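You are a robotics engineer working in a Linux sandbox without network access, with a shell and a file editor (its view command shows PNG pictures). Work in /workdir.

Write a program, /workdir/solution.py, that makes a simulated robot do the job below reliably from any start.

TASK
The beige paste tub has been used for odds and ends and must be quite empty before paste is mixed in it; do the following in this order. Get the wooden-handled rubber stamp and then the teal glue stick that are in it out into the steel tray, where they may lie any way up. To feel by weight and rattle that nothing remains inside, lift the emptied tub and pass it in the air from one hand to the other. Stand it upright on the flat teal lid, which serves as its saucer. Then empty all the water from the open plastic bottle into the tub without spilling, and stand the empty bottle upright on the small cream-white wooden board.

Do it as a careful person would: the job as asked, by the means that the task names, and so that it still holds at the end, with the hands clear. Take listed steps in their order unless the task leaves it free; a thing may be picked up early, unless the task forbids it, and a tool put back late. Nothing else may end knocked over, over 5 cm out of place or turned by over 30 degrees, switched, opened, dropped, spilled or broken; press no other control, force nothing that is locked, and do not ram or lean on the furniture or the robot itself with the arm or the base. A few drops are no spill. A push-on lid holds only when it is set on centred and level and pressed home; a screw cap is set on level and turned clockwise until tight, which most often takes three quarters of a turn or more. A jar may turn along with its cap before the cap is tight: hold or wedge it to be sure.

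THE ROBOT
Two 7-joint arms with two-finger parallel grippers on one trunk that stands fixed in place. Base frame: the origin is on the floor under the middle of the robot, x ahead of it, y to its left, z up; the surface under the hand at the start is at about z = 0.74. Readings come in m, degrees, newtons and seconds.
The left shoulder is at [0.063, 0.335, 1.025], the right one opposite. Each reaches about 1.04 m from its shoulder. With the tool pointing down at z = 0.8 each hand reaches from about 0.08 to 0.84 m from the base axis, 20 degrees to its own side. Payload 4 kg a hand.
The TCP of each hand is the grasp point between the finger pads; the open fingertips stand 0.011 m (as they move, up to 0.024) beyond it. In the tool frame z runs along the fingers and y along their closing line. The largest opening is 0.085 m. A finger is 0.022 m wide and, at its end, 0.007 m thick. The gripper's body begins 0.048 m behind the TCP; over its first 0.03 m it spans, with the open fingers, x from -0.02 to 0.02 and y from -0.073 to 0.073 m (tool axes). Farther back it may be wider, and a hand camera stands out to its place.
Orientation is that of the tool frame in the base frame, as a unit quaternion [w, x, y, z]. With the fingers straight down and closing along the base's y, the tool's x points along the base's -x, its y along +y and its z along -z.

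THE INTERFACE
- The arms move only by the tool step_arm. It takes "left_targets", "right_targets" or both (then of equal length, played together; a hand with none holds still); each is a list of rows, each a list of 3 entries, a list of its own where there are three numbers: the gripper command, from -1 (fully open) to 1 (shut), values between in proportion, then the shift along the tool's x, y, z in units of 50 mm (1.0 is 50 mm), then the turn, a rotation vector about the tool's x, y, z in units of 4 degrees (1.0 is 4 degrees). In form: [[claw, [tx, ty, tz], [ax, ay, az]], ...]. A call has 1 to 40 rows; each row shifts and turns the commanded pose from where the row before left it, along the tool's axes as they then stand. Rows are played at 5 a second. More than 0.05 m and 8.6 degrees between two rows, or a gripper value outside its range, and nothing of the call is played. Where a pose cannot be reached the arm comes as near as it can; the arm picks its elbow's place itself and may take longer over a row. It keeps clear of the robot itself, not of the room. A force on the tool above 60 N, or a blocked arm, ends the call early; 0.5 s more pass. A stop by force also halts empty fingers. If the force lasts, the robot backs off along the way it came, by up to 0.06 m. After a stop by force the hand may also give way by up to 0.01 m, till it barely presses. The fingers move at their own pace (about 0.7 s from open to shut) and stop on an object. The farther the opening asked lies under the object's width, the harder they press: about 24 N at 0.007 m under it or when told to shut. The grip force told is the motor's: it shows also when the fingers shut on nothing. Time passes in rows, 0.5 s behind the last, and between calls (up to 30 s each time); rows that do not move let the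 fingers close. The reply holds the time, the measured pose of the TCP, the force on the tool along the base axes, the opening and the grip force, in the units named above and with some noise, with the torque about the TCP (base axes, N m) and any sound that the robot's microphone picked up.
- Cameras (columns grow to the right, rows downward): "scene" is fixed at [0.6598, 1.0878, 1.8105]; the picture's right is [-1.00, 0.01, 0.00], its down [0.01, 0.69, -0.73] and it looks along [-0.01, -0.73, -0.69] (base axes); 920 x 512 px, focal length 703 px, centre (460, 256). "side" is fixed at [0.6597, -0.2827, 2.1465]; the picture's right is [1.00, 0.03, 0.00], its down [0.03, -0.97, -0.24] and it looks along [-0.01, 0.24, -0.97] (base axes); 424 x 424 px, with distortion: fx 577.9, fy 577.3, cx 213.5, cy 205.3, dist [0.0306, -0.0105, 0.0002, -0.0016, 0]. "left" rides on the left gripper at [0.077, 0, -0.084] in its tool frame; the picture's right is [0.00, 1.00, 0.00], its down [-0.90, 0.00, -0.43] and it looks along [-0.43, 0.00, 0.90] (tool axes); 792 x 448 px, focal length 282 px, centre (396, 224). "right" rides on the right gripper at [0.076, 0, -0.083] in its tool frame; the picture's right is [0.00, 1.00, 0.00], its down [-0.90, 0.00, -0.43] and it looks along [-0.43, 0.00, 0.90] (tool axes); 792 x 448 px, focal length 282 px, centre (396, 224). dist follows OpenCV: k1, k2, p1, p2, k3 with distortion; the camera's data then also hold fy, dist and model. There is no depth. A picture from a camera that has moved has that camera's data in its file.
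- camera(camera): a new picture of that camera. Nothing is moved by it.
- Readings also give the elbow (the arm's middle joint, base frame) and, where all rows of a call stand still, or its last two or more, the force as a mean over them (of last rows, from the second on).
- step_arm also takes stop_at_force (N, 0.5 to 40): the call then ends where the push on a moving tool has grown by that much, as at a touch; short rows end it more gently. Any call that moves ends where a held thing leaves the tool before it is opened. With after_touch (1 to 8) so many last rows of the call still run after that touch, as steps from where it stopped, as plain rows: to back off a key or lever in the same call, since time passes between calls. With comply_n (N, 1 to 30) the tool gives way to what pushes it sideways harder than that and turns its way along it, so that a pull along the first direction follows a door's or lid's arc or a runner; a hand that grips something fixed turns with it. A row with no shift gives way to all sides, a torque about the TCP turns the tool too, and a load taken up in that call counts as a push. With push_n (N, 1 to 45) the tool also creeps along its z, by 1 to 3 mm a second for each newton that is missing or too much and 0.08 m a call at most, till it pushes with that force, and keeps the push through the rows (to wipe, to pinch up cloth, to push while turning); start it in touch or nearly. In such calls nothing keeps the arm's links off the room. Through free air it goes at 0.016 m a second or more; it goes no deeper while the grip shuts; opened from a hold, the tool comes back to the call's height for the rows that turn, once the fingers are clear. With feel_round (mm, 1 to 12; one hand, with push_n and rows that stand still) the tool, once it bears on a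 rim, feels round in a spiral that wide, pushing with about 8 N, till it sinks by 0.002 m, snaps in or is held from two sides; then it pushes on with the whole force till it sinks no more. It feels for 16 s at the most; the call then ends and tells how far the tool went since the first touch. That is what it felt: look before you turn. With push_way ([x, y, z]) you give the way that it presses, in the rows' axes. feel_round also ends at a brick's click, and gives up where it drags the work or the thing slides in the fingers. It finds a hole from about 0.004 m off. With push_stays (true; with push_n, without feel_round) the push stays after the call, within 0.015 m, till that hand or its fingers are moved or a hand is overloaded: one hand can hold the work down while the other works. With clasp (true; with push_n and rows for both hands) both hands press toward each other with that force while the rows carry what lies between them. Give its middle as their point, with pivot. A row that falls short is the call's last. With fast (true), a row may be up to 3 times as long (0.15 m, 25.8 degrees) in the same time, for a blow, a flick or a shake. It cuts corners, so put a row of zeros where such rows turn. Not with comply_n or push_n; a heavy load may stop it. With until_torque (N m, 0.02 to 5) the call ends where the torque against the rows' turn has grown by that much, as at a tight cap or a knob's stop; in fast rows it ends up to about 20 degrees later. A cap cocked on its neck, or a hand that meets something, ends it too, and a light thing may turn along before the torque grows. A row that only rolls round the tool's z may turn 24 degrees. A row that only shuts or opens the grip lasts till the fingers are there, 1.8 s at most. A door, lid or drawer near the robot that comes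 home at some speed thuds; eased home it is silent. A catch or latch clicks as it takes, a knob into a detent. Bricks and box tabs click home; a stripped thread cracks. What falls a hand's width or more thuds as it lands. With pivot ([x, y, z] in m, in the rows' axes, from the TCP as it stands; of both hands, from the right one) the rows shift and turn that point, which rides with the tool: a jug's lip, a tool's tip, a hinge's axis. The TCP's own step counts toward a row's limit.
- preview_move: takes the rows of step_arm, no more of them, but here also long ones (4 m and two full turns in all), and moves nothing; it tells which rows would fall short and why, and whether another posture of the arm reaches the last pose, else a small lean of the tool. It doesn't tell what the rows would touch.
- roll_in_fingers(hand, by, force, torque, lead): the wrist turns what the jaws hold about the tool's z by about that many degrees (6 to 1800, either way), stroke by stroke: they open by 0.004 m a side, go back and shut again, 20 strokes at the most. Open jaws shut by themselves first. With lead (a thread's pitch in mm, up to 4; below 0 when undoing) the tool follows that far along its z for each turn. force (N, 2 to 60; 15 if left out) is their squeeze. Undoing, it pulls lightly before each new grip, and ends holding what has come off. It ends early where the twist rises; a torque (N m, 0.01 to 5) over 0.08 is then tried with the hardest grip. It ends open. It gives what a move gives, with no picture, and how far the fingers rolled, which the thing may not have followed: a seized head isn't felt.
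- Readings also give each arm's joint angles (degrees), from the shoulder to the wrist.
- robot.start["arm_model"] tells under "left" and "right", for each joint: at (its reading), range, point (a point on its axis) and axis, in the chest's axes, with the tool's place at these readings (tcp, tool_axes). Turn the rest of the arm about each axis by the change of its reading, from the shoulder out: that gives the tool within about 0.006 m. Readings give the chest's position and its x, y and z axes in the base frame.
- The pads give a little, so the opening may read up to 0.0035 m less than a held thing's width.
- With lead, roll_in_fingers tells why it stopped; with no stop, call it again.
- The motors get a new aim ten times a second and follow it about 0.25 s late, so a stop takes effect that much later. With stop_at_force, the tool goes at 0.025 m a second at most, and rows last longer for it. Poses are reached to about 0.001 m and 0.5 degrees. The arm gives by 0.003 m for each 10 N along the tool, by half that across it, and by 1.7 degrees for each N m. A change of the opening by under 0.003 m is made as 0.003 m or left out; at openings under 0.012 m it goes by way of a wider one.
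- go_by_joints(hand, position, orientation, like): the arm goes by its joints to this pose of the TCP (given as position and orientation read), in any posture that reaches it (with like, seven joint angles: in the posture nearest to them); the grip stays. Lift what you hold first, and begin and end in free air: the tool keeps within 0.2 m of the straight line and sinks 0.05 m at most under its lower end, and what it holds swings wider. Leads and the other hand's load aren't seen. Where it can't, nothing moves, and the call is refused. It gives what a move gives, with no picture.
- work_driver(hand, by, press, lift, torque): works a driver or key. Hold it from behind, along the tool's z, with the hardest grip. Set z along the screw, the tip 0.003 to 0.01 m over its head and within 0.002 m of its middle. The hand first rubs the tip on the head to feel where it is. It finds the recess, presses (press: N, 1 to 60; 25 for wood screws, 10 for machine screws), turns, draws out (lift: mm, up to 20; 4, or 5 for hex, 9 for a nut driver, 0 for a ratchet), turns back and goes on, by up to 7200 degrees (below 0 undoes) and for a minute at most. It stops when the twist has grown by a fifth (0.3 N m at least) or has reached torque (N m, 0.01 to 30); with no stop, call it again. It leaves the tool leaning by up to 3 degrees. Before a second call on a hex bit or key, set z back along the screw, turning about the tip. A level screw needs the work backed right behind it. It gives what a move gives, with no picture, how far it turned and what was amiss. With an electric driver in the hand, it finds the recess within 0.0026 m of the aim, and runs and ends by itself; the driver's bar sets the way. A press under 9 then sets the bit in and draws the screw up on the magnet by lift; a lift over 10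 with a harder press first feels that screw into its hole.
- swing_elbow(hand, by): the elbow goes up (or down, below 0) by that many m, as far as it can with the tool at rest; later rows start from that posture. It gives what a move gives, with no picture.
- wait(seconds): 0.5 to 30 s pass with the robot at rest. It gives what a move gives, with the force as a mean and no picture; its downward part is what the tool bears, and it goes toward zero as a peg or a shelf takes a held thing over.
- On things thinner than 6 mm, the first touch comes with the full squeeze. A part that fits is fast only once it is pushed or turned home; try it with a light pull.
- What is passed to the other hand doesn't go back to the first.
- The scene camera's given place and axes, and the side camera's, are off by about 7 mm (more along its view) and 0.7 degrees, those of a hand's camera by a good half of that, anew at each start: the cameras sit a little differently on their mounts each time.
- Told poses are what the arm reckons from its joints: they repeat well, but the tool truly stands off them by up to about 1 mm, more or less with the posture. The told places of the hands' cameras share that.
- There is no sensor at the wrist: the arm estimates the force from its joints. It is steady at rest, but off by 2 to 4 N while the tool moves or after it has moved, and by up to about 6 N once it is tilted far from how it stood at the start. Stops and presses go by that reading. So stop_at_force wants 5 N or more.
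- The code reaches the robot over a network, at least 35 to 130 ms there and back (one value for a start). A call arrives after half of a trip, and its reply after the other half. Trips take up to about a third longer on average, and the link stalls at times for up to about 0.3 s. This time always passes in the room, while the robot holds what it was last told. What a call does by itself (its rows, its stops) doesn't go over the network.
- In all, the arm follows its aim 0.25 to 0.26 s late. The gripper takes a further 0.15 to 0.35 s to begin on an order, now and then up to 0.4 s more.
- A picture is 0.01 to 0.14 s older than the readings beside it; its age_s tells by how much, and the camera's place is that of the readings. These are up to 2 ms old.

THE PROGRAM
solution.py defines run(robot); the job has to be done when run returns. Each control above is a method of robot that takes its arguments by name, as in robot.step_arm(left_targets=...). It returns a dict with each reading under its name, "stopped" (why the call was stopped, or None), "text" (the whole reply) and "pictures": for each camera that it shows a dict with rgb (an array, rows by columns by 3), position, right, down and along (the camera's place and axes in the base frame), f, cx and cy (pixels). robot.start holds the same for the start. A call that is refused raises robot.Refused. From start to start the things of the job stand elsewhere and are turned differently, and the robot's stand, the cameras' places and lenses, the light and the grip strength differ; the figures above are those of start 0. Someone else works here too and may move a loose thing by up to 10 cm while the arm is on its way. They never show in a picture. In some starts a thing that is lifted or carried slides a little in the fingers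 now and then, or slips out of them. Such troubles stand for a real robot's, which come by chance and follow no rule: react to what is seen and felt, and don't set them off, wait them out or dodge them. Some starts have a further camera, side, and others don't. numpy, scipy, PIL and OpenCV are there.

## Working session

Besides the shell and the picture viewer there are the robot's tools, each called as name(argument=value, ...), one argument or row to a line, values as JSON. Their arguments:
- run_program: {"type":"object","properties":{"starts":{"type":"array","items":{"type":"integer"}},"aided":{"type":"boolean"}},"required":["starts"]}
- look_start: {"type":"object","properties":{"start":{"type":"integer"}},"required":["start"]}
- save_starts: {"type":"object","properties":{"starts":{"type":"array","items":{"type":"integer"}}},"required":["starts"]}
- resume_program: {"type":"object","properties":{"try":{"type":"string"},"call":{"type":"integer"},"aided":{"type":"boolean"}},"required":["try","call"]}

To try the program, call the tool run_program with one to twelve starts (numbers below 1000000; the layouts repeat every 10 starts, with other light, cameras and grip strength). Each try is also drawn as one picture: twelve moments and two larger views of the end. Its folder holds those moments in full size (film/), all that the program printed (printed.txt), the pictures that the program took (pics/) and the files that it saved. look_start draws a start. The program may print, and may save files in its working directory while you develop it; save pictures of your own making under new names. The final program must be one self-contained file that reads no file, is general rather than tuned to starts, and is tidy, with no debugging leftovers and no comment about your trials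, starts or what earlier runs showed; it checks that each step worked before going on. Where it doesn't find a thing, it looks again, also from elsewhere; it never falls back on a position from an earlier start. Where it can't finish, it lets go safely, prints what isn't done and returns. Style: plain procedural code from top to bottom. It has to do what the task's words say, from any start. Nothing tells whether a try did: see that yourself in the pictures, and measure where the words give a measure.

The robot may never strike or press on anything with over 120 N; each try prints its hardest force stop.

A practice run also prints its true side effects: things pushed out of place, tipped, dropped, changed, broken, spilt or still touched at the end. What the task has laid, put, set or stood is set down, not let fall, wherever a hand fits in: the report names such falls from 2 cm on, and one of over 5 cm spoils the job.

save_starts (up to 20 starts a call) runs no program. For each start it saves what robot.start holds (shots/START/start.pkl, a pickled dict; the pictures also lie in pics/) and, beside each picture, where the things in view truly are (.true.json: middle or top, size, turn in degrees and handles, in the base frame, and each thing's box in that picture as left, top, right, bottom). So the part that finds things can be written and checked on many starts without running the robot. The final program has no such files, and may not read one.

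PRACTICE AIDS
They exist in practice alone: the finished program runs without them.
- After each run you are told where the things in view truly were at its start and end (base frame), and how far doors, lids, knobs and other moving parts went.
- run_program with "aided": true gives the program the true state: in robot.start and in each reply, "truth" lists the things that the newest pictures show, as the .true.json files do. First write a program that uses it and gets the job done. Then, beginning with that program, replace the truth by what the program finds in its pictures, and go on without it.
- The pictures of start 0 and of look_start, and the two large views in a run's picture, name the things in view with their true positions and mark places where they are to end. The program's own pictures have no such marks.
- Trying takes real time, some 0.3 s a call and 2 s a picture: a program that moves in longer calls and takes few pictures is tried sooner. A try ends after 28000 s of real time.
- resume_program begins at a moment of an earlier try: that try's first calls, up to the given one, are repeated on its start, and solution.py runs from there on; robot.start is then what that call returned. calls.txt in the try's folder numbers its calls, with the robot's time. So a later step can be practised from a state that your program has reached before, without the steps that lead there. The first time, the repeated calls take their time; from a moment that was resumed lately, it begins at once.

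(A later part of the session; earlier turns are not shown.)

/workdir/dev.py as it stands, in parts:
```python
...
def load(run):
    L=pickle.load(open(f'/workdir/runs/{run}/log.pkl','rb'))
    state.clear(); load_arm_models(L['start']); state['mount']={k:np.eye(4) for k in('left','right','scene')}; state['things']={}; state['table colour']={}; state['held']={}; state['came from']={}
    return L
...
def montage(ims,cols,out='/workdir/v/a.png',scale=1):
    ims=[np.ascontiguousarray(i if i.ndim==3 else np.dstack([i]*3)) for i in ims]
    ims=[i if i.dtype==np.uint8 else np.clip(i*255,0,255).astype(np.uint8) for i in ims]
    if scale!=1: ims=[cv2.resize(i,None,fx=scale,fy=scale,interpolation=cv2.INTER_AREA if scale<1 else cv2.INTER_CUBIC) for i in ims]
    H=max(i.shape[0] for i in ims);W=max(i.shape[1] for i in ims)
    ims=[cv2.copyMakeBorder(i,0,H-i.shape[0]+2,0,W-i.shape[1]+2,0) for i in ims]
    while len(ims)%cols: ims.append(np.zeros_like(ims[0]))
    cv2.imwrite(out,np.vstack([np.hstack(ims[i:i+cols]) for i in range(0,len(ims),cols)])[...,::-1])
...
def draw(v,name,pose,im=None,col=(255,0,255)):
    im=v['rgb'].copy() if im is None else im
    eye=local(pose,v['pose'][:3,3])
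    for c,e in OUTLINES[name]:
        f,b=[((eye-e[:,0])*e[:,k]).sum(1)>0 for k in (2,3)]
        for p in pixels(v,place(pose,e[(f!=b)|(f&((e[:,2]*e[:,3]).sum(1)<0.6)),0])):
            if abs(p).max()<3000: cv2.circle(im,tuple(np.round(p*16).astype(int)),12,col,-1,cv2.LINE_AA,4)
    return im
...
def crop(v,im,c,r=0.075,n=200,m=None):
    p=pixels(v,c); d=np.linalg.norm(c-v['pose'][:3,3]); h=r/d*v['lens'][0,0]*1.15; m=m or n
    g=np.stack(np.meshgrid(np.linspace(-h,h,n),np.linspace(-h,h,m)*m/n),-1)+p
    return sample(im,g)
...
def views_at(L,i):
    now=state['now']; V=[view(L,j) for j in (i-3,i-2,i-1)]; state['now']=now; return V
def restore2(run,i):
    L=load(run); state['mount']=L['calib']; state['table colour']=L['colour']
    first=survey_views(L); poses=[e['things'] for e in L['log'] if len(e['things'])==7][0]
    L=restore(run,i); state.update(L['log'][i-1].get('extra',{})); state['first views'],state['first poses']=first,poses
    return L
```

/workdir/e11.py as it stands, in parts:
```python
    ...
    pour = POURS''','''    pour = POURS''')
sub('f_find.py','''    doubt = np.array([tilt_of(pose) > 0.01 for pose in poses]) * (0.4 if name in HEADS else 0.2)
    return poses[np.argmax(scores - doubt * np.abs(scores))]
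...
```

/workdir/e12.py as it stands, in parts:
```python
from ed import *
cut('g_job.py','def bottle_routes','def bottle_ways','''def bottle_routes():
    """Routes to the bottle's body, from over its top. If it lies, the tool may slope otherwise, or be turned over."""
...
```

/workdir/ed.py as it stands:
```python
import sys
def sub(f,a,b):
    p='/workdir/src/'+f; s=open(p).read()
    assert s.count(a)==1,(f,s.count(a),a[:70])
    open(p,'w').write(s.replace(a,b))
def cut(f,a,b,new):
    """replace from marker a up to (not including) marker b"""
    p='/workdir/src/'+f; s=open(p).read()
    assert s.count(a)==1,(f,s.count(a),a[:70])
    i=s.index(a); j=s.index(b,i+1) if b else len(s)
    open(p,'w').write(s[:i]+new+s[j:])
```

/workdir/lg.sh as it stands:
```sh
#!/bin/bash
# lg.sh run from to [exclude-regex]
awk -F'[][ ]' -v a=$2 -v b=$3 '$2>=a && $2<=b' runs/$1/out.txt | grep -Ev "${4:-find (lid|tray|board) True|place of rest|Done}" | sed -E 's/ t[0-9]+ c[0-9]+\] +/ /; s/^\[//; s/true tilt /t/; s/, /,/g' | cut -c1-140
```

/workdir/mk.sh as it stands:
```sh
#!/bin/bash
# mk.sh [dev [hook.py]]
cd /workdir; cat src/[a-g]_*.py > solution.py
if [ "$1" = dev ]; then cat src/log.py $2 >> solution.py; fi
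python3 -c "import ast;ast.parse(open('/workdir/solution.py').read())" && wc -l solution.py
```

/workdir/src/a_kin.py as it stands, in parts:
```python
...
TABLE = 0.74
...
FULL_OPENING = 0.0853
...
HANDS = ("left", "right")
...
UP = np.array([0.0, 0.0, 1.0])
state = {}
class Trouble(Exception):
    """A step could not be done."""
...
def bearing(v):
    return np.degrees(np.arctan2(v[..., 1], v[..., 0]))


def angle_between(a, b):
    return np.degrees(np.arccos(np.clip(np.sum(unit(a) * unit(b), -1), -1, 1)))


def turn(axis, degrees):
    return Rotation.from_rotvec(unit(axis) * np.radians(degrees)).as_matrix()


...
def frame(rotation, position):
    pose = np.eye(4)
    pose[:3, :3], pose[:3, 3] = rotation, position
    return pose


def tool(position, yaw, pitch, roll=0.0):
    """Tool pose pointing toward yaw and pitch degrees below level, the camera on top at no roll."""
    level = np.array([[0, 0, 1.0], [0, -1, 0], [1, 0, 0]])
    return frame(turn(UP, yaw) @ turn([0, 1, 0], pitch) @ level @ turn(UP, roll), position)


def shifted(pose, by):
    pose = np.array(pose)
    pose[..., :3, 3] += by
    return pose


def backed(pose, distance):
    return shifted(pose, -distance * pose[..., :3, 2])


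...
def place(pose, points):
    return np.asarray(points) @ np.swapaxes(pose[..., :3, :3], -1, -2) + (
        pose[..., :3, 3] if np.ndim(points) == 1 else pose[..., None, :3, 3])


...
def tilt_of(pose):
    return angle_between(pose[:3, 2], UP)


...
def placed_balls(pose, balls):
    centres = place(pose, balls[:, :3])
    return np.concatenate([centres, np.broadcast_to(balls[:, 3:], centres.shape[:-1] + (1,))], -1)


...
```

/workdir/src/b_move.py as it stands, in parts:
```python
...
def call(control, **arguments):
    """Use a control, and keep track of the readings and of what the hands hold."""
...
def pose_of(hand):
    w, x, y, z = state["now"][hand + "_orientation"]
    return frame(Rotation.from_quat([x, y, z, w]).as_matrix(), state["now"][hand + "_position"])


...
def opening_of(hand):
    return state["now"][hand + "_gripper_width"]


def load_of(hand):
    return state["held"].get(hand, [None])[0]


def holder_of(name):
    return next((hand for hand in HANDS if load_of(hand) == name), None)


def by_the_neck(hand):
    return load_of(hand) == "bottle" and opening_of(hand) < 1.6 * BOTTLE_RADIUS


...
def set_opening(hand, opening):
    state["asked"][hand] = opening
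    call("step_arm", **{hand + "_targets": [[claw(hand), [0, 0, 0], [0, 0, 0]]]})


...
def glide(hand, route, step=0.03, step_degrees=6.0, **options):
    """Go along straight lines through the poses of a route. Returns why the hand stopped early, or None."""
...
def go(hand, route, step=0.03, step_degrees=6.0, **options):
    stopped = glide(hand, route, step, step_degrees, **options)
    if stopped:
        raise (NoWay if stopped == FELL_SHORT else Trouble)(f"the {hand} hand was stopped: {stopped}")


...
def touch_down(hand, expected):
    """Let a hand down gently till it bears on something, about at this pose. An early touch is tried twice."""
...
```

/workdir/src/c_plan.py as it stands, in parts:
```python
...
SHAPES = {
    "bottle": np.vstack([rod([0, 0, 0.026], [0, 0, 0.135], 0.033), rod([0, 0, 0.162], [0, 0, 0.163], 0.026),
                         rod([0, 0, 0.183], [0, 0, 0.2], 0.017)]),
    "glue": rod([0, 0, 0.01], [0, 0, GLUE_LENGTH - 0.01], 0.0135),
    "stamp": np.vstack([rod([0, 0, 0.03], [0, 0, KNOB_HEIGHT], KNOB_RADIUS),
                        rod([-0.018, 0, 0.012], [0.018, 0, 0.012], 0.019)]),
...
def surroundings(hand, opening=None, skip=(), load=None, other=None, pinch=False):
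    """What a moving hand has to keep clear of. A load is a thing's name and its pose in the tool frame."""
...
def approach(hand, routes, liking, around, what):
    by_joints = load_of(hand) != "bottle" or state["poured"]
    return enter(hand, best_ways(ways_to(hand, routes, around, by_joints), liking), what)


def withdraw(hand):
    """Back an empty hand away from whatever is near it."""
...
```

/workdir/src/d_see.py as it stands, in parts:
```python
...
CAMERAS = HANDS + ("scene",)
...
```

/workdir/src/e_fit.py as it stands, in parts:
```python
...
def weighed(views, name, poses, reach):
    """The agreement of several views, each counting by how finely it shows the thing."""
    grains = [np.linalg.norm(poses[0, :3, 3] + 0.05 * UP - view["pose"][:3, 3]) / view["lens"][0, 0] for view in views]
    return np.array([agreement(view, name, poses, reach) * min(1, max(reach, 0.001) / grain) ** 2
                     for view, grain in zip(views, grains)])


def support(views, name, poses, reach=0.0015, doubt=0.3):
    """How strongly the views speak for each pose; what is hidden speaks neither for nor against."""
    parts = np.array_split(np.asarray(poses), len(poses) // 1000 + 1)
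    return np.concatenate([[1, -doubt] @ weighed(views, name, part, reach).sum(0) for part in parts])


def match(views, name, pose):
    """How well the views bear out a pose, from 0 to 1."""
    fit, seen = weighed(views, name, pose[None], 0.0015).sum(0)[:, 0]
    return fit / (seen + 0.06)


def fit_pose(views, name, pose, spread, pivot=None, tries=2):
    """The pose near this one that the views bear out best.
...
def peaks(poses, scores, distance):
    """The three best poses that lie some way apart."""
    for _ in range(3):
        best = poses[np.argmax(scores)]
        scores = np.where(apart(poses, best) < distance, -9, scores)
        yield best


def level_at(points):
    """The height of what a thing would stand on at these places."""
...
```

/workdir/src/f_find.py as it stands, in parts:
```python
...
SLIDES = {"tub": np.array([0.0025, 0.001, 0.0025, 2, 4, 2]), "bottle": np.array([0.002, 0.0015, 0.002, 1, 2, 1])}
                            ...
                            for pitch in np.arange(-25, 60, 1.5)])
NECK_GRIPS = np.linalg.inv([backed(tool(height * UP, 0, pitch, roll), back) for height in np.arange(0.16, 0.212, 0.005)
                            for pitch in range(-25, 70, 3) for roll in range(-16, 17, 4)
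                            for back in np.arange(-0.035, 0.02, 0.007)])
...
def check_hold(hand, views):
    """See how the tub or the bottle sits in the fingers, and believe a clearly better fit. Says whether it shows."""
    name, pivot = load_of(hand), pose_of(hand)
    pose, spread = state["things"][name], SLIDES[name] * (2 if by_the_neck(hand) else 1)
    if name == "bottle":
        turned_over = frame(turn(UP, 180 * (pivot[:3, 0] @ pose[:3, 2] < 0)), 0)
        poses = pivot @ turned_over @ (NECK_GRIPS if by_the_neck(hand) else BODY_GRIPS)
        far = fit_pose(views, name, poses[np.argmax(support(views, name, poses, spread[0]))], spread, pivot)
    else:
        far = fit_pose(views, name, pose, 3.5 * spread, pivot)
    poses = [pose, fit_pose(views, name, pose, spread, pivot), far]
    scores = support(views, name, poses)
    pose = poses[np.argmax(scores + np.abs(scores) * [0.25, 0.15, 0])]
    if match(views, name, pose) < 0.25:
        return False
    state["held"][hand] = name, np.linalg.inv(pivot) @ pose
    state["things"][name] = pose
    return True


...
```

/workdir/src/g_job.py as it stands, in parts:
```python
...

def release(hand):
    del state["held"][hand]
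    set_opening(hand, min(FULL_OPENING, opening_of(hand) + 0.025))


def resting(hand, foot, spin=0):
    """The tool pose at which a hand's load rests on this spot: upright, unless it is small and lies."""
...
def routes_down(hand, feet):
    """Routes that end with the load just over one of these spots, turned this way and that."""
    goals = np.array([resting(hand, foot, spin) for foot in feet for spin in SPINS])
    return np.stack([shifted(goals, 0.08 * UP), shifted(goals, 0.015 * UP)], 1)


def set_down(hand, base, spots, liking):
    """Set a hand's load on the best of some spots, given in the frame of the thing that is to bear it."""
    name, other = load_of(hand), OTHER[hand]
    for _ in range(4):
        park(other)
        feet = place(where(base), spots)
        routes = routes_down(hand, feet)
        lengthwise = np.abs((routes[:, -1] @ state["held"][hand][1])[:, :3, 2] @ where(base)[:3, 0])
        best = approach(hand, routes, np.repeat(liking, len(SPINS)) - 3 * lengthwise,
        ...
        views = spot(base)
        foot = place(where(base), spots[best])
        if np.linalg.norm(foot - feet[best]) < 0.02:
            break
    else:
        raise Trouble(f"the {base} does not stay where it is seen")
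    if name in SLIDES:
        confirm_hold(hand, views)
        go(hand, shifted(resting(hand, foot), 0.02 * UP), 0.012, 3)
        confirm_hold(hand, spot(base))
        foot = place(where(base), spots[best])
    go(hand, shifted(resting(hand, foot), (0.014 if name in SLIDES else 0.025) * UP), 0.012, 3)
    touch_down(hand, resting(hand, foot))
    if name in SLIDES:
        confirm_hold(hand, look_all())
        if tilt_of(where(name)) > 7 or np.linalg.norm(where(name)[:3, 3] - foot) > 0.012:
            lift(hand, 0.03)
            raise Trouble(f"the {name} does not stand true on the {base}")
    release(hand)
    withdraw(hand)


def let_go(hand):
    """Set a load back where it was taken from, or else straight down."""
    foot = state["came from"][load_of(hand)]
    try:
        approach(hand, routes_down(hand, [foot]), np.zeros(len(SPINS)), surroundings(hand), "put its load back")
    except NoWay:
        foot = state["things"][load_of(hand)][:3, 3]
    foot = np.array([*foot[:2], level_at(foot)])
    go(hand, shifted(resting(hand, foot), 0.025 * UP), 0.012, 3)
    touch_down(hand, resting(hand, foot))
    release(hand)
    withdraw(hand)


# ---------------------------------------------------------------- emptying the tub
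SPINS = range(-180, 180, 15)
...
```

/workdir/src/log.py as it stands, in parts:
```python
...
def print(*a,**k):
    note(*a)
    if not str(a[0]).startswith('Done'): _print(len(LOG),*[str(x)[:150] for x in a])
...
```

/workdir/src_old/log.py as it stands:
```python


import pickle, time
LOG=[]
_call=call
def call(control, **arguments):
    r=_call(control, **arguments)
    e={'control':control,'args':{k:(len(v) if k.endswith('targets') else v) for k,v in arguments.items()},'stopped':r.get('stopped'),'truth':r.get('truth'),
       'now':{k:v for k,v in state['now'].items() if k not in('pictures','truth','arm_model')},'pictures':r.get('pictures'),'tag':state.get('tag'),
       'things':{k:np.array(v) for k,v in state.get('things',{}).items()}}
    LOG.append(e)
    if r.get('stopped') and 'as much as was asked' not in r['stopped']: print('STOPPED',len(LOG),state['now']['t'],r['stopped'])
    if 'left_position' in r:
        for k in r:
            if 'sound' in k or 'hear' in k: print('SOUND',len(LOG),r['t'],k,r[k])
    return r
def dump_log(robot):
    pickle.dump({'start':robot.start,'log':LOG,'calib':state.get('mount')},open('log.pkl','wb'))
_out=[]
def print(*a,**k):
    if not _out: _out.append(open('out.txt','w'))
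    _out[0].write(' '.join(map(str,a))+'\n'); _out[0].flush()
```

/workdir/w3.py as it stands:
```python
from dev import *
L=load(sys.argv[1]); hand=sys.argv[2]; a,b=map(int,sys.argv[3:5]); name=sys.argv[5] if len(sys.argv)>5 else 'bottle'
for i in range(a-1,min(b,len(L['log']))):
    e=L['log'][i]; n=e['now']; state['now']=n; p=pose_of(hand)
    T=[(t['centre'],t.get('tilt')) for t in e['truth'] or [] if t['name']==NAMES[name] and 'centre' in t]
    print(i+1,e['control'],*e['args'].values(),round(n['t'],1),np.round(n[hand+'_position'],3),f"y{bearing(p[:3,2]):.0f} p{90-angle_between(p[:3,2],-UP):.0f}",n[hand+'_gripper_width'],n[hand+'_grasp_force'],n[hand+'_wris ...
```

```bash
cd /workdir; python3 - <<'E'
import pickle
for r in ('027_start154','027_start159','023_start141','027_start152'):
    L=pickle.load(open(f'runs/{r}/log.pkl','rb'))
    print(r,[(k+1,list(e['args'])) for k,e in enumerate(L['log']) if 'release' in e['stack'] and 'stand_bottle' in e['stack']])
E
cat > y8.py <<'E'
def _run(robot):
    state.clear()
    state.update({"robot": robot, "now": robot.start, "things": {}, "held": {}, "asked":{h:FULL_OPENING for h in HANDS}})
    hand=min(HANDS,key=lambda h:pose_of(h)[2,3]); yaw=bearing(pose_of(hand)[:3,2])
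    set_opening(hand,FULL_OPENING); rnd=np.random.default_rng(int(1000*pose_of(hand)[0,3]))
    def foot():
        for c in CAMERAS:
            for t in call('camera',camera=c)['truth']:
                if t['name']=='water bottle': return np.array(t['centre'])-UP*0.1065,t.get('tilt')
    for k in range(10):
        f,t=foot()
        if t and t>5: break
        h,p,b=rnd.uniform(0.118,0.16),rnd.uniform(12,40),rnd.uniform(-0.02,0.008)
        g=backed(tool(f+h*UP,yaw,p),b)
        glide(hand,[backed(g,0.025),g],0.015,4); set_opening(hand,0)
        g=pose_of(hand); glide(hand,shifted(g,0.04*UP),0.01)
        for c in CAMERAS: call('camera',camera=c)
        print('CASE',hand,np.round([h,p,b],3),opening_of(hand))
        glide(hand,g,0.006); set_opening(hand,FULL_OPENING); glide(hand,backed(g,0.025),0.015)
E
./mk.sh dev y8.py
```

```text
027_start154 [(192, ['right_targets'])]
027_start159 [(192, ['left_targets'])]
023_start141 [(192, ['right_targets'])]
027_start152 [(196, ['left_targets'])]
1796 solution.py
```

resume_program(
  try="027_start154",
  call=192,
  aided=true,
)

```text
start 154: the program ran to its end; ended at 461 s after 101 calls; force stops 0; side effects: none; picture: runs/028_start154/film.png
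truly, at the start (base frame, m): rubber stamp middle [0.659, -0.098, 0.791], turned -142.0 degrees; steel tray top [0.501, 0.183, 0.744], turned -166.0 degrees; glue stick middle [0.619, -0.13, 0.808], turned -139.0 degrees; paste tub middle [0.647, -0.106, 0.778], turned -140.0 degrees; tub lid middle [0.523, -0.201, 0.746], turned 93.0 degrees; water bottle middle [0.874, -0.365, 0.846], turned 101.0 degrees; primed board middle [0.919, 0.12, 0.744], turned 92.0 degrees; steel tray middle [0.501, 0.183, 0.753], turned -166.0 degrees; pot sharpener middle [0.568, 0.196, 0.76], turned -135.0 degrees; ruler middle [0.646, 0.244, 0.764], turned -112.0 degrees
truly, at the end (base frame, m): rubber stamp middle [0.46, 0.168, 0.783], turned -98.0 degrees; steel tray top [0.501, 0.183, 0.744], turned -166.0 degrees; glue stick middle [0.515, 0.208, 0.792], turned -94.0 degrees; paste tub middle [0.523, -0.204, 0.791], turned -118.0 degrees; tub lid middle [0.523, -0.202, 0.746], turned 93.0 degrees; water bottle middle [0.922, 0.132, 0.855], turned 101.0 degrees; primed board middle [0.919, 0.12, 0.744], turned 92.0 degrees; ruler middle [0.646, 0.244, 0.764], turned -111.0 degrees; pot sharpener middle [0.568, 0.196, 0.76], turned -135.0 degrees; eraser middle [1.002, -0.137, 0.746], turned 71.0 degrees; lettered sheet middle [1.09, -0.138, 0.74], its own corners [[1.397, 0.029, 0.74], [0.767, 0.019, 0.74], [0.783, -0.305, 0.74], [1.413, -0.295, 0.74]], 100% lying open; steel tray middle [0.501, 0.183, 0.753], turned -166.0 degrees; HB pencil middle [0.85, -0.207, 0.744], turned -164.0 degrees
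truly, parts that move: shavings drawer slides from 0 (shut) to 46 (open) mm: 0 at the start, 0 to 0 on the way, 0 at the end; sharpener crank turns from 0 (shut) to 360 (open) degrees: 0 at the start, 0 to 0 on the way, 0 at the end; clip jaw turns from 0 (shut) to 40 (open) degrees: -0 at the start, -0 to -0 on the way, -0 at the end
8 CASE right [ 0.158 34.304 -0.005] 0.0523
18 CASE right [ 0.128 25.046 -0.008] 0.0607
28 CASE right [ 0.136 36.841  0.004] 0.0612
38 CASE right [ 0.144 18.812 -0.006] 0.0607
48 CASE right [ 0.136 26.291 -0.006] 0.0612
58 CASE right [ 0.143 25.163 -0.012] 0.0607
68 CASE right [ 0.127 28.563 -0.017] 0.0607
78 CASE right [ 0.154 39.832 -0.014] 0.0571
88 CASE right [ 0.136 24.787 -0.007] 0.0607
98 CASE right [ 0.153 22.322 -0.013] 0.0571
```

resume_program(
  try="023_start141",
  call=192,
  aided=true,
)

```text
start 141: the program ran to its end; ended at 442 s after 82 calls; force stops 0; side effects: water bottle tipped; picture: runs/029_start141/film.png
truly, at the start (base frame, m): rubber stamp middle [0.623, -0.063, 0.791], turned -142.0 degrees; steel tray top [0.466, 0.218, 0.744], turned -166.0 degrees; glue stick middle [0.583, -0.095, 0.808], turned -139.0 degrees; paste tub middle [0.611, -0.071, 0.778], turned -140.0 degrees; tub lid middle [0.448, -0.133, 0.746], turned -5.0 degrees; water bottle middle [0.528, -0.288, 0.846], turned 46.0 degrees; primed board middle [0.88, 0.132, 0.744], turned 29.0 degrees; steel tray middle [0.466, 0.218, 0.753], turned -166.0 degrees
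truly, at the end (base frame, m): rubber stamp middle [0.426, 0.206, 0.783], turned -99.0 degrees; steel tray top [0.466, 0.218, 0.744], turned -166.0 degrees; glue stick middle [0.479, 0.241, 0.792], turned -110.0 degrees; paste tub middle [0.448, -0.134, 0.791], turned -72.0 degrees; tub lid middle [0.448, -0.133, 0.746], turned -5.0 degrees; water bottle middle [0.952, 0.194, 0.779], turned -30.0 degrees; primed board middle [0.88, 0.131, 0.744], turned 29.0 degrees; ruler middle [0.611, 0.28, 0.764], turned -111.0 degrees; pot sharpener middle [0.532, 0.232, 0.76], turned -135.0 degrees; eraser middle [0.967, -0.102, 0.746], turned 71.0 degrees; steel tray middle [0.466, 0.218, 0.753], turned -166.0 degrees; lettered sheet middle [1.055, -0.102, 0.74], its own corners [[1.361, 0.065, 0.74], [0.731, 0.054, 0.74], [0.748, -0.27, 0.74], [1.378, -0.259, 0.74]], 100% lying open; HB pencil middle [0.814, -0.172, 0.744], turned -164.0 degrees
truly, parts that move: shavings drawer slides from 0 (shut) to 46 (open) mm: 0 at the start, 0 to 0 on the way, 0 at the end; sharpener crank turns from 0 (shut) to 360 (open) degrees: 0 at the start, 0 to 0 on the way, 0 at the end
8 CASE right [ 0.139 29.469  0.006] 0.0589
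18 CASE right [ 0.121 38.769 -0.007] 0.0583
28 CASE right [ 0.141 38.578  0.003] 0.0589
38 CASE right [ 0.154 39.83  -0.015] 0.0576
48 CASE right [ 0.138 19.558 -0.011] 0.0583
58 CASE right [ 0.127 38.334 -0.012] 0.0583
68 CASE right [ 0.147 35.344 -0.014] 0.0583
78 CASE right [ 0.152 35.272 -0.011] 0.0353
```

resume_program(
  try="027_start152",
  call=196,
  aided=true,
)

```text
start 152: the program ran to its end; ended at 476 s after 101 calls; force stops 0; side effects: none; picture: runs/030_start152/film.png
truly, at the start (base frame, m): rubber stamp middle [0.694, -0.063, 0.791], turned -142.0 degrees; steel tray top [0.536, 0.218, 0.744], turned -166.0 degrees; glue stick middle [0.654, -0.095, 0.808], turned -139.0 degrees; paste tub middle [0.682, -0.071, 0.778], turned -140.0 degrees; tub lid middle [0.501, -0.102, 0.746], turned 33.0 degrees; water bottle middle [0.677, -0.263, 0.846], turned 96.0 degrees; primed board middle [0.952, 0.233, 0.744], turned -142.0 degrees; steel tray middle [0.536, 0.218, 0.753], turned -166.0 degrees; pot sharpener middle [0.603, 0.231, 0.76], turned -135.0 degrees
truly, at the end (base frame, m): rubber stamp middle [0.476, 0.202, 0.783], turned -99.0 degrees; steel tray top [0.536, 0.218, 0.744], turned -166.0 degrees; glue stick middle [0.533, 0.232, 0.792], turned -95.0 degrees; paste tub middle [0.501, -0.104, 0.791], turned -117.0 degrees; tub lid middle [0.501, -0.102, 0.746], turned 33.0 degrees; water bottle middle [0.961, 0.236, 0.854], turned 153.0 degrees; primed board middle [0.953, 0.233, 0.744], turned -142.0 degrees; ruler middle [0.681, 0.28, 0.764], turned -111.0 degrees; HB pencil middle [0.885, -0.172, 0.744], turned -164.0 degrees; eraser middle [1.038, -0.102, 0.746], turned 71.0 degrees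; pot sharpener middle [0.603, 0.231, 0.76], turned -135.0 degrees; lettered sheet middle [1.125, -0.103, 0.74], its own corners [[1.432, 0.065, 0.74], [0.802, 0.055, 0.74], [0.818, -0.27, 0.74], [1.448, -0.26, 0.74]], 100% lying open; steel tray middle [0.536, 0.218, 0.753], turned -166.0 degrees
truly, parts that move: sharpener crank turns from 0 (shut) to 360 (open) degrees: 0 at the start, 0 to 0 on the way, 0 at the end; shavings drawer slides from 0 (shut) to 46 (open) mm: 0 at the start, 0 to 0 on the way, 0 at the end
8 CASE left [ 0.132 15.439 -0.008] 0.0595
18 CASE left [ 0.133 31.23  -0.008] 0.0592
28 CASE left [ 0.118 35.507 -0.005] 0.0595
38 CASE left [ 0.154 30.182  0.007] 0.0558
48 CASE left [ 0.138 29.237  0.003] 0.0595
58 CASE left [ 0.142 25.847  0.006] 0.0595
68 CASE left [ 0.126 35.371 -0.003] 0.0592
78 CASE left [ 0.141 26.262  0.005] 0.0592
88 CASE left [ 0.131 35.63  -0.01 ] 0.0592
98 CASE left [ 0.125 13.702 -0.006] 0.0588
```

```bash
cd /workdir; cat > y9.py <<'E'
from dev import *
import time
def cases(which):
    if 'x' in which:
      for run,base in (('028_start154','027_start154'),('029_start141','023_start141'),('030_start152','027_start152')):
        B=restore2(base,190); things=dict(state['things']); X=pickle.load(open(f'runs/{run}/log.pkl','rb'))
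        for k in range(8,len(X['log']),10):
            if X['log'][k-1]['control']!='camera': break
            state['now']=X['log'][k-1]['now']; hand=min(HANDS,key=lambda h:pose_of(h)[2,3]); T=pose_of(hand)
            t=[t for e in X['log'][k-3:k] for t in e['truth'] if t['name']=='water bottle']
            if not t or opening_of(hand)<0.052: continue
            g=np.linalg.inv(tool(0.115*UP,0,20)); state['held']={hand:('bottle',g)}; state['things']=dict(things,bottle=T@g)
            yield f'{run}:{k}',hand,views_at(X,k),np.array(t[0]['centre']),t[0].get('tilt') or 0
    if 's' in which:
      for k in (188,195,207,226,247):
        L=restore2('027_start158',k); T=pose_of('right'); q=T@np.linalg.inv(backed(tool(0.14*UP,0,25.5),-0.018))
        g=np.linalg.inv(tool(0.115*UP,0,20)); state['held']={'right':('bottle',g)}; state['things']['bottle']=T@g
        yield f'158:{k}','right',views_at(L,k),place(q,0.1065*UP),tilt_of(q)
    for run in (['016_start42','016_start45','017_start43','017_start50','018_start51','018_start52','018_start57','024_start60','024_start61','024_start64'] if 'n' in which else []):
        for l in open(f'runs/{run}/out.txt'):
            if 'hold bottle' in l and 'ERR' in l:
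                k=int(l[1:].split()[0]); L=restore2(run,k); hand=holder_of('bottle')
                if any(L['log'][j]['control']!='camera' for j in (k-3,k-2,k-1)): continue
                t=[t for e in L['log'][k-3:k] for t in e['truth'] if t['name']=='water bottle']
                yield f'{run}:{k}',hand,views_at(L,k),np.array(t[0]['centre']),t[0].get('tilt') or 0
if __name__=='__main__':
    if len(sys.argv)>2: exec(open(sys.argv[2]).read())
    E=[]; t0=time.process_time()
    for tag,hand,V,c,tilt in cases(sys.argv[1]):
        ok=check_hold(hand,V); p=state['things']['bottle']; e=np.linalg.norm(place(p,0.1065*UP)-c)*1000; dt=abs(tilt_of(p)-tilt); E.append((e,dt))
        if e>6 or dt>4 or not ok: print(tag,ok,f'{e:.0f}mm {dt:.0f}d q{match(V,"bottle",p):.2f}',end=' | ')
    E=np.array(E); print('\nn',len(E),'median',np.median(E,0).round(1),'mean',E.mean(0).round(1),'cpu',round((time.process_time()-t0)/len(E),1))
E
python3 y9.py xs & python3 y9.py n > o1.txt; wait; cat o1.txt
```

```text
028_start154:68 True 7mm 2d q0.59 | 028_start154:78 True 14mm 9d q0.39 | 029_start141:8 True 11mm 5d q0.44 | 029_start141:28 True 7mm 5d q0.31 | 029_start141:68 True 9mm 5d q0.37 | 030_start152:38 True 8mm 6d q0.42 | 158:188 True 19mm 11d q0.42 | 158:195 True 24mm 52d q0.38 | 158:207 False 23mm 5d q0.08 | 158:226 True 50mm 35d q0.25 | 158:247 True 46mm 33d q0.26 | 
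n 32 median [4.1 1.7] mean [8.8 6. ] cpu 0.8
017_start50:189 True 5mm 4d q0.41 | 
n 81 median [1.9 0.4] mean [2.2 0.6] cpu 1.1
```

```bash
cd /workdir; cat > z1.py <<'E'
BODY_GRIPS = np.linalg.inv([backed(tool(height * UP, 0, pitch), back) for height in np.arange(0.085, 0.165, 0.003)
                            for pitch in np.arange(-16, 57, 3) for back in np.arange(-0.024, 0.013, 0.004)])
K=float(os.environ.get('K',0.004)); R=float(os.environ.get('R',0.003))
def check_hold(hand, views):
    name, pivot = load_of(hand), pose_of(hand)
    pose, spread = state["things"][name], SLIDES[name] * (2 if by_the_neck(hand) else 1)
    turned_over = frame(turn(UP, 180 * (pivot[:3, 0] @ pose[:3, 2] < 0)), 0)
    poses = pivot @ turned_over @ (NECK_GRIPS if by_the_neck(hand) else BODY_GRIPS)
    scores = support(views, name, poses, max(R,spread[0])) - K * angle_between(poses[:, :3, 2], pose[:3, 2])
    far = fit_pose(views, name, poses[np.argmax(scores)], spread, pivot)
    poses = [pose, fit_pose(views, name, pose, spread, pivot), far]
    scores = support(views, name, poses)
    pose = poses[np.argmax(scores + np.abs(scores) * [0.25, 0.15, 0])]
    if match(views, name, pose) < 0.25:
        return False
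    state["held"][hand] = name, np.linalg.inv(pivot) @ pose
    state["things"][name] = pose
    return True
E
(K=0.004 R=0.003 python3 y9.py xs z1.py; K=0.008 R=0.002 python3 y9.py xs z1.py) & (K=0.008 R=0.003 python3 y9.py xs z1.py; K=0.004 R=0.002 python3 y9.py xs z1.py )> o1.txt; wait; cat o1.txt
```

```text
028_start154:18 True 11mm 6d q0.64 | 028_start154:48 True 10mm 6d q0.63 | 028_start154:58 True 9mm 5d q0.60 | 028_start154:68 True 12mm 7d q0.62 | 
n 32 median [1.9 0.6] mean [3.  1.4] cpu 1.1
028_start154:18 True 11mm 6d q0.64 | 028_start154:48 True 10mm 6d q0.63 | 028_start154:58 True 9mm 5d q0.60 | 028_start154:68 True 12mm 7d q0.62 | 
n 32 median [1.9 0.7] mean [3.  1.5] cpu 1.0
028_start154:18 True 11mm 6d q0.64 | 028_start154:48 True 10mm 6d q0.63 | 028_start154:58 True 9mm 5d q0.60 | 028_start154:68 True 12mm 7d q0.62 | 
n 32 median [1.9 0.6] mean [3.  1.4] cpu 1.0
028_start154:18 True 11mm 6d q0.64 | 028_start154:48 True 10mm 6d q0.63 | 028_start154:58 True 9mm 5d q0.60 | 028_start154:68 True 12mm 7d q0.62 | 
n 32 median [1.9 0.7] mean [3.  1.5] cpu 1.0
```

```bash
cd /workdir; cat > z2.py <<'E'
from y9 import *
exec(open('z1.py').read()); ims=[]
for tag,hand,V,c,tilt in cases('x'):
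    if tag.split('t')[-1] not in('154:18','154:48','154:68'): continue
    pivot=pose_of(hand); pose=state['things']['bottle']; spread=SLIDES['bottle']; name='bottle'
    poses = pivot @ BODY_GRIPS
    scores = support(V, name, poses, 0.003) - K * angle_between(poses[:, :3, 2], pose[:3, 2])
    far = fit_pose(V, name, poses[np.argmax(scores)], spread, pivot)
    P = [pose, fit_pose(V, name, pose, spread, pivot), far, frame(np.eye(3),c-0.1065*UP)]
    print(tag,tilt)
    for p in P: print('  ',((place(p,0.1065*UP)-c)*1000).round(),round(tilt_of(p)),support(V,name,[p]).round(2),weighed(V,'bottle',p[None],0.0015)[...,0].round(2).tolist())
    ims+=[crop(v,draw(v,'bottle',P[2]),place(P[3],UP*0.11),0.13,300) for v in V]
montage(ims,3)
E
python3 z2.py
```

```text
028_start154:18 0
   [ 5.  3. 12.] 5 [-0.27] [[0.08, 0.76], [0.18, 0.77], [0.03, 0.31]]
   [ 4.  2. 10.] 5 [-0.16] [[0.09, 0.72], [0.24, 0.67], [0.03, 0.31]]
   [-8. -7.  2.] 6 [0.55] [[0.43, 0.72], [0.42, 0.5], [0.16, 0.29]]
   [0. 0. 0.] 0 [0.38] [[0.31, 0.73], [0.4, 0.55], [0.15, 0.3]]
028_start154:48 0
   [ 3.  1. 18.] 6 [-0.37] [[0.09, 0.73], [0.07, 0.77], [0.02, 0.32]]
   [ 3.  0. 17.] 4 [-0.21] [[0.08, 0.74], [0.2, 0.7], [0.03, 0.29]]
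   [-8. -6.  1.] 6 [0.58] [[0.47, 0.81], [0.41, 0.5], [0.18, 0.33]]
   [0. 0. 0.] 0 [0.52] [[0.41, 0.8], [0.43, 0.56], [0.19, 0.33]]
028_start154:68 1
   [8. 5. 5.] 9 [-0.24] [[0.06, 0.72], [0.19, 0.75], [0.04, 0.31]]
   [6. 4. 3.] 11 [-0.15] [[0.09, 0.69], [0.2, 0.69], [0.06, 0.31]]
   [-9. -9.  3.] 8 [0.5] [[0.44, 0.73], [0.38, 0.5], [0.11, 0.23]]
   [0. 0. 0.] 0 [0.14] [[0.24, 0.7], [0.24, 0.5], [0.1, 0.25]]
```

```bash
cd /workdir; cat > e14.py <<'E'
from ed import *
cut('f_find.py','BODY_GRIPS = ','NECK_GRIPS = ','''BODY_GRIPS = np.linalg.inv([backed(tool(height * UP, 0, pitch), back) for height in np.arange(0.085, 0.165, 0.003)
                            for pitch in range(-16, 57, 3) for back in np.arange(-0.024, 0.013, 0.004)])
''')
sub('f_find.py','''        far = fit_pose(views, name, poses[np.argmax(support(views, name, poses, spread[0]))], spread, pivot)
''','''        scores = support(views, name, poses, 0.0035) - 0.005 * angle_between(poses[:, :3, 2], pose[:3, 2])
        far = fit_pose(views, name, poses[np.argmax(scores)], spread, pivot)
''')
sub('g_job.py','''def set_down(hand, base, spots, liking):''','''def hover(hand, foot, height):
    """Hold a load ready at some height over a spot, if that takes no great turn of the hand."""
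    goal = shifted(resting(hand, foot), height * UP)
    if angle_between(goal[:3, :3].T, pose_of(hand)[:3, :3].T).max() > 20:
        raise Trouble(f"the {load_of(hand)} hangs askew in the {hand} hand")
    go(hand, goal, 0.012, 3)


def set_down(hand, base, spots, liking):''')
sub('g_job.py','''        go(hand, shifted(resting(hand, foot), 0.02 * UP), 0.012, 3)
''','''        hover(hand, foot, 0.02)
''')
sub('g_job.py','''    go(hand, shifted(resting(hand, foot), (0.014 if name in SLIDES else 0.025) * UP), 0.012, 3)
''','''    hover(hand, foot, 0.014 if name in SLIDES else 0.025)
''')
cut('g_job.py','def let_go(hand):','''    release(hand)
    withdraw(hand)


# ------------------------------------''','''def let_go(hand):
    """Set a load back where it was taken from, or else straight down as it hangs."""
    name = load_of(hand)
    foot = state["came from"][name]
    foot = np.array([*foot[:2], level_at(foot)])
    try:
        approach(hand, routes_down(hand, [foot]), np.zeros(len(SPINS)), surroundings(hand), "put its load back")
        hover(hand, foot, 0.025)
        goal = resting(hand, foot)
    except NoWay:
        balls = placed_balls(state["things"][name], SHAPES[name])
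        goal = shifted(pose_of(hand), (TABLE - 0.02 - (balls[:, 2] - balls[:, 3]).min()) * UP)
    touch_down(hand, goal)
''')
E
python3 e14.py; python3 y9.py xs & python3 y9.py n > o1.txt; wait; cat o1.txt; ./lg.sh 027_start158 248 268; python3 w3.py 027_start158 right 255 267
```

```text
028_start154:18 True 11mm 6d q0.64 | 028_start154:48 True 10mm 6d q0.63 | 028_start154:58 True 9mm 5d q0.60 | 028_start154:68 True 12mm 7d q0.62 | 158:195 False 23mm 5d q0.06 | 
n 32 median [1.9 0.7] mean [3.6 1.6] cpu 1.0
017_start50:189 True 10mm 4d q0.39 | 
n 81 median [1.9 0.5] mean [2.3 0.6] cpu 1.3
257 enter right put its load back n68 k11 s0.38 J [0.72,-0.3,0.9] y55 p58 dq7
265 touch right 29.2mm calls 6
255 step_arm 1 470.0 [ 0.725 -0.304  1.07 ] y54 p58 0.0585 26.8 [-0.3, 1.7, 1.6]
256 wait 0.5 471.1 [ 0.725 -0.304  1.07 ] y54 p58 0.0585 27.0 [-0.3, 1.6, 1.6]
257 step_arm 10 473.8 [ 0.724 -0.304  0.902] y55 p58 0.0585 27.4 [0.4, 0.3, 2.1]
258 wait 0.5 474.9 [ 0.724 -0.304  0.902] y55 p58 0.0585 26.8 [0.4, 0.3, 2.1]
259 step_arm 5 476.5 [ 0.726 -0.303  0.853] y54 p59 0.0585 27.3 [1.9, 0.2, 7.8]
260 wait 0.5 477.6 [ 0.726 -0.303  0.853] y54 p59 0.0585 27.9 [1.8, -0.2, 7.5]
261 step_arm 23 5 479.1 [ 0.728 -0.301  0.851] y54 p58 0.0585 27.3 [1.1, -0.4, 1.4]
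262 wait 0.5 480.2 [ 0.728 -0.302  0.851] y54 p58 0.0585 27.3 [1.3, -0.5, 1.3]
263 step_arm 1 481.1 [ 0.728 -0.302  0.855] y54 p58 0.0585 27.1 [1.0, -0.1, -0.5]
264 wait 0.5 482.2 [ 0.728 -0.302  0.855] y54 p58 0.0585 26.7 [1.0, -0.2, -0.5]
265 step_arm 25 5 483.9 [ 0.728 -0.301  0.851] y54 p58 0.0585 27.8 [2.5, 0.0, 1.7]
266 step_arm 1 485.3 [ 0.728 -0.301  0.851] y54 p58 0.0835 0.0 [2.3, 0.1, 0.5]
267 step_arm 8 487.5 [ 0.703 -0.336  0.939] y54 p58 0.0835 0.1 [0.0, 1.3, -0.5]
```

```bash
cd /workdir; cat > e15.py <<'E'
from ed import *
cut('f_find.py','''        scores = support(views, name, poses, 0.0035)''','''    if match(views, name, pose) < 0.25:''','''        scores = support(views, name, poses, 0.003) - 0.005 * angle_between(poses[:, :3, 2], pose[:3, 2])
        far = [fit_pose(views, name, peak, spread, pivot, 1) for peak in peaks(poses, scores, 0.012)]
    else:
        far = [fit_pose(views, name, pose, 3.5 * spread, pivot)]
    poses = np.array([pose, fit_pose(views, name, pose, spread, pivot)] + far)
    scores = support(views, name, poses)
    scores[:2] += np.abs(scores[:2]) * [0.25, 0.15]
    pose = poses[np.argmax(scores - 0.005 * angle_between(poses[:, :3, 2], pose[:3, 2]))]
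''')
E
python3 e15.py; python3 y9.py xs & python3 y9.py n > o1.txt; wait; cat o1.txt; grep -n "def check_hold" -A22 src/f_find.py
```

```text
028_start154:28 True 19mm 11d q0.48 | 158:226 True 5mm 4d q0.40 | 
n 32 median [1.9 0.5] mean [2.5 1.1] cpu 1.2
016_start45:250 True 8mm 1d q0.54 | 017_start50:189 True 7mm 1d q0.40 | 
n 81 median [1.8 0.4] mean [2.3 0.5] cpu 1.4
117:def check_hold(hand, views):
118-    """See how the tub or the bottle sits in the fingers, and believe a clearly better fit. Says whether it shows."""
119-    name, pivot = load_of(hand), pose_of(hand)
120-    pose, spread = state["things"][name], SLIDES[name] * (2 if by_the_neck(hand) else 1)
121-    if name == "bottle":
122-        turned_over = frame(turn(UP, 180 * (pivot[:3, 0] @ pose[:3, 2] < 0)), 0)
123-        poses = pivot @ turned_over @ (NECK_GRIPS if by_the_neck(hand) else BODY_GRIPS)
124-        scores = support(views, name, poses, 0.003) - 0.005 * angle_between(poses[:, :3, 2], pose[:3, 2])
125-        far = [fit_pose(views, name, peak, spread, pivot, 1) for peak in peaks(poses, scores, 0.012)]
126-    else:
127-        far = [fit_pose(views, name, pose, 3.5 * spread, pivot)]
128-    poses = np.array([pose, fit_pose(views, name, pose, spread, pivot)] + far)
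129-    scores = support(views, name, poses)
130-    scores[:2] += np.abs(scores[:2]) * [0.25, 0.15]
131-    pose = poses[np.argmax(scores - 0.005 * angle_between(poses[:, :3, 2], pose[:3, 2]))]
132-    if match(views, name, pose) < 0.25:
133-        return False
134-    state["held"][hand] = name, np.linalg.inv(pivot) @ pose
135-    state["things"][name] = pose
136-    return True
137-
138-
139-def confirm_hold(hand, views):
```

```bash
cd /workdir; ./mk.sh dev; rm -rf runs/0{19,2[0-3]}_*/pics runs/0{0,1}*/pics
```

```text
1790 solution.py
```

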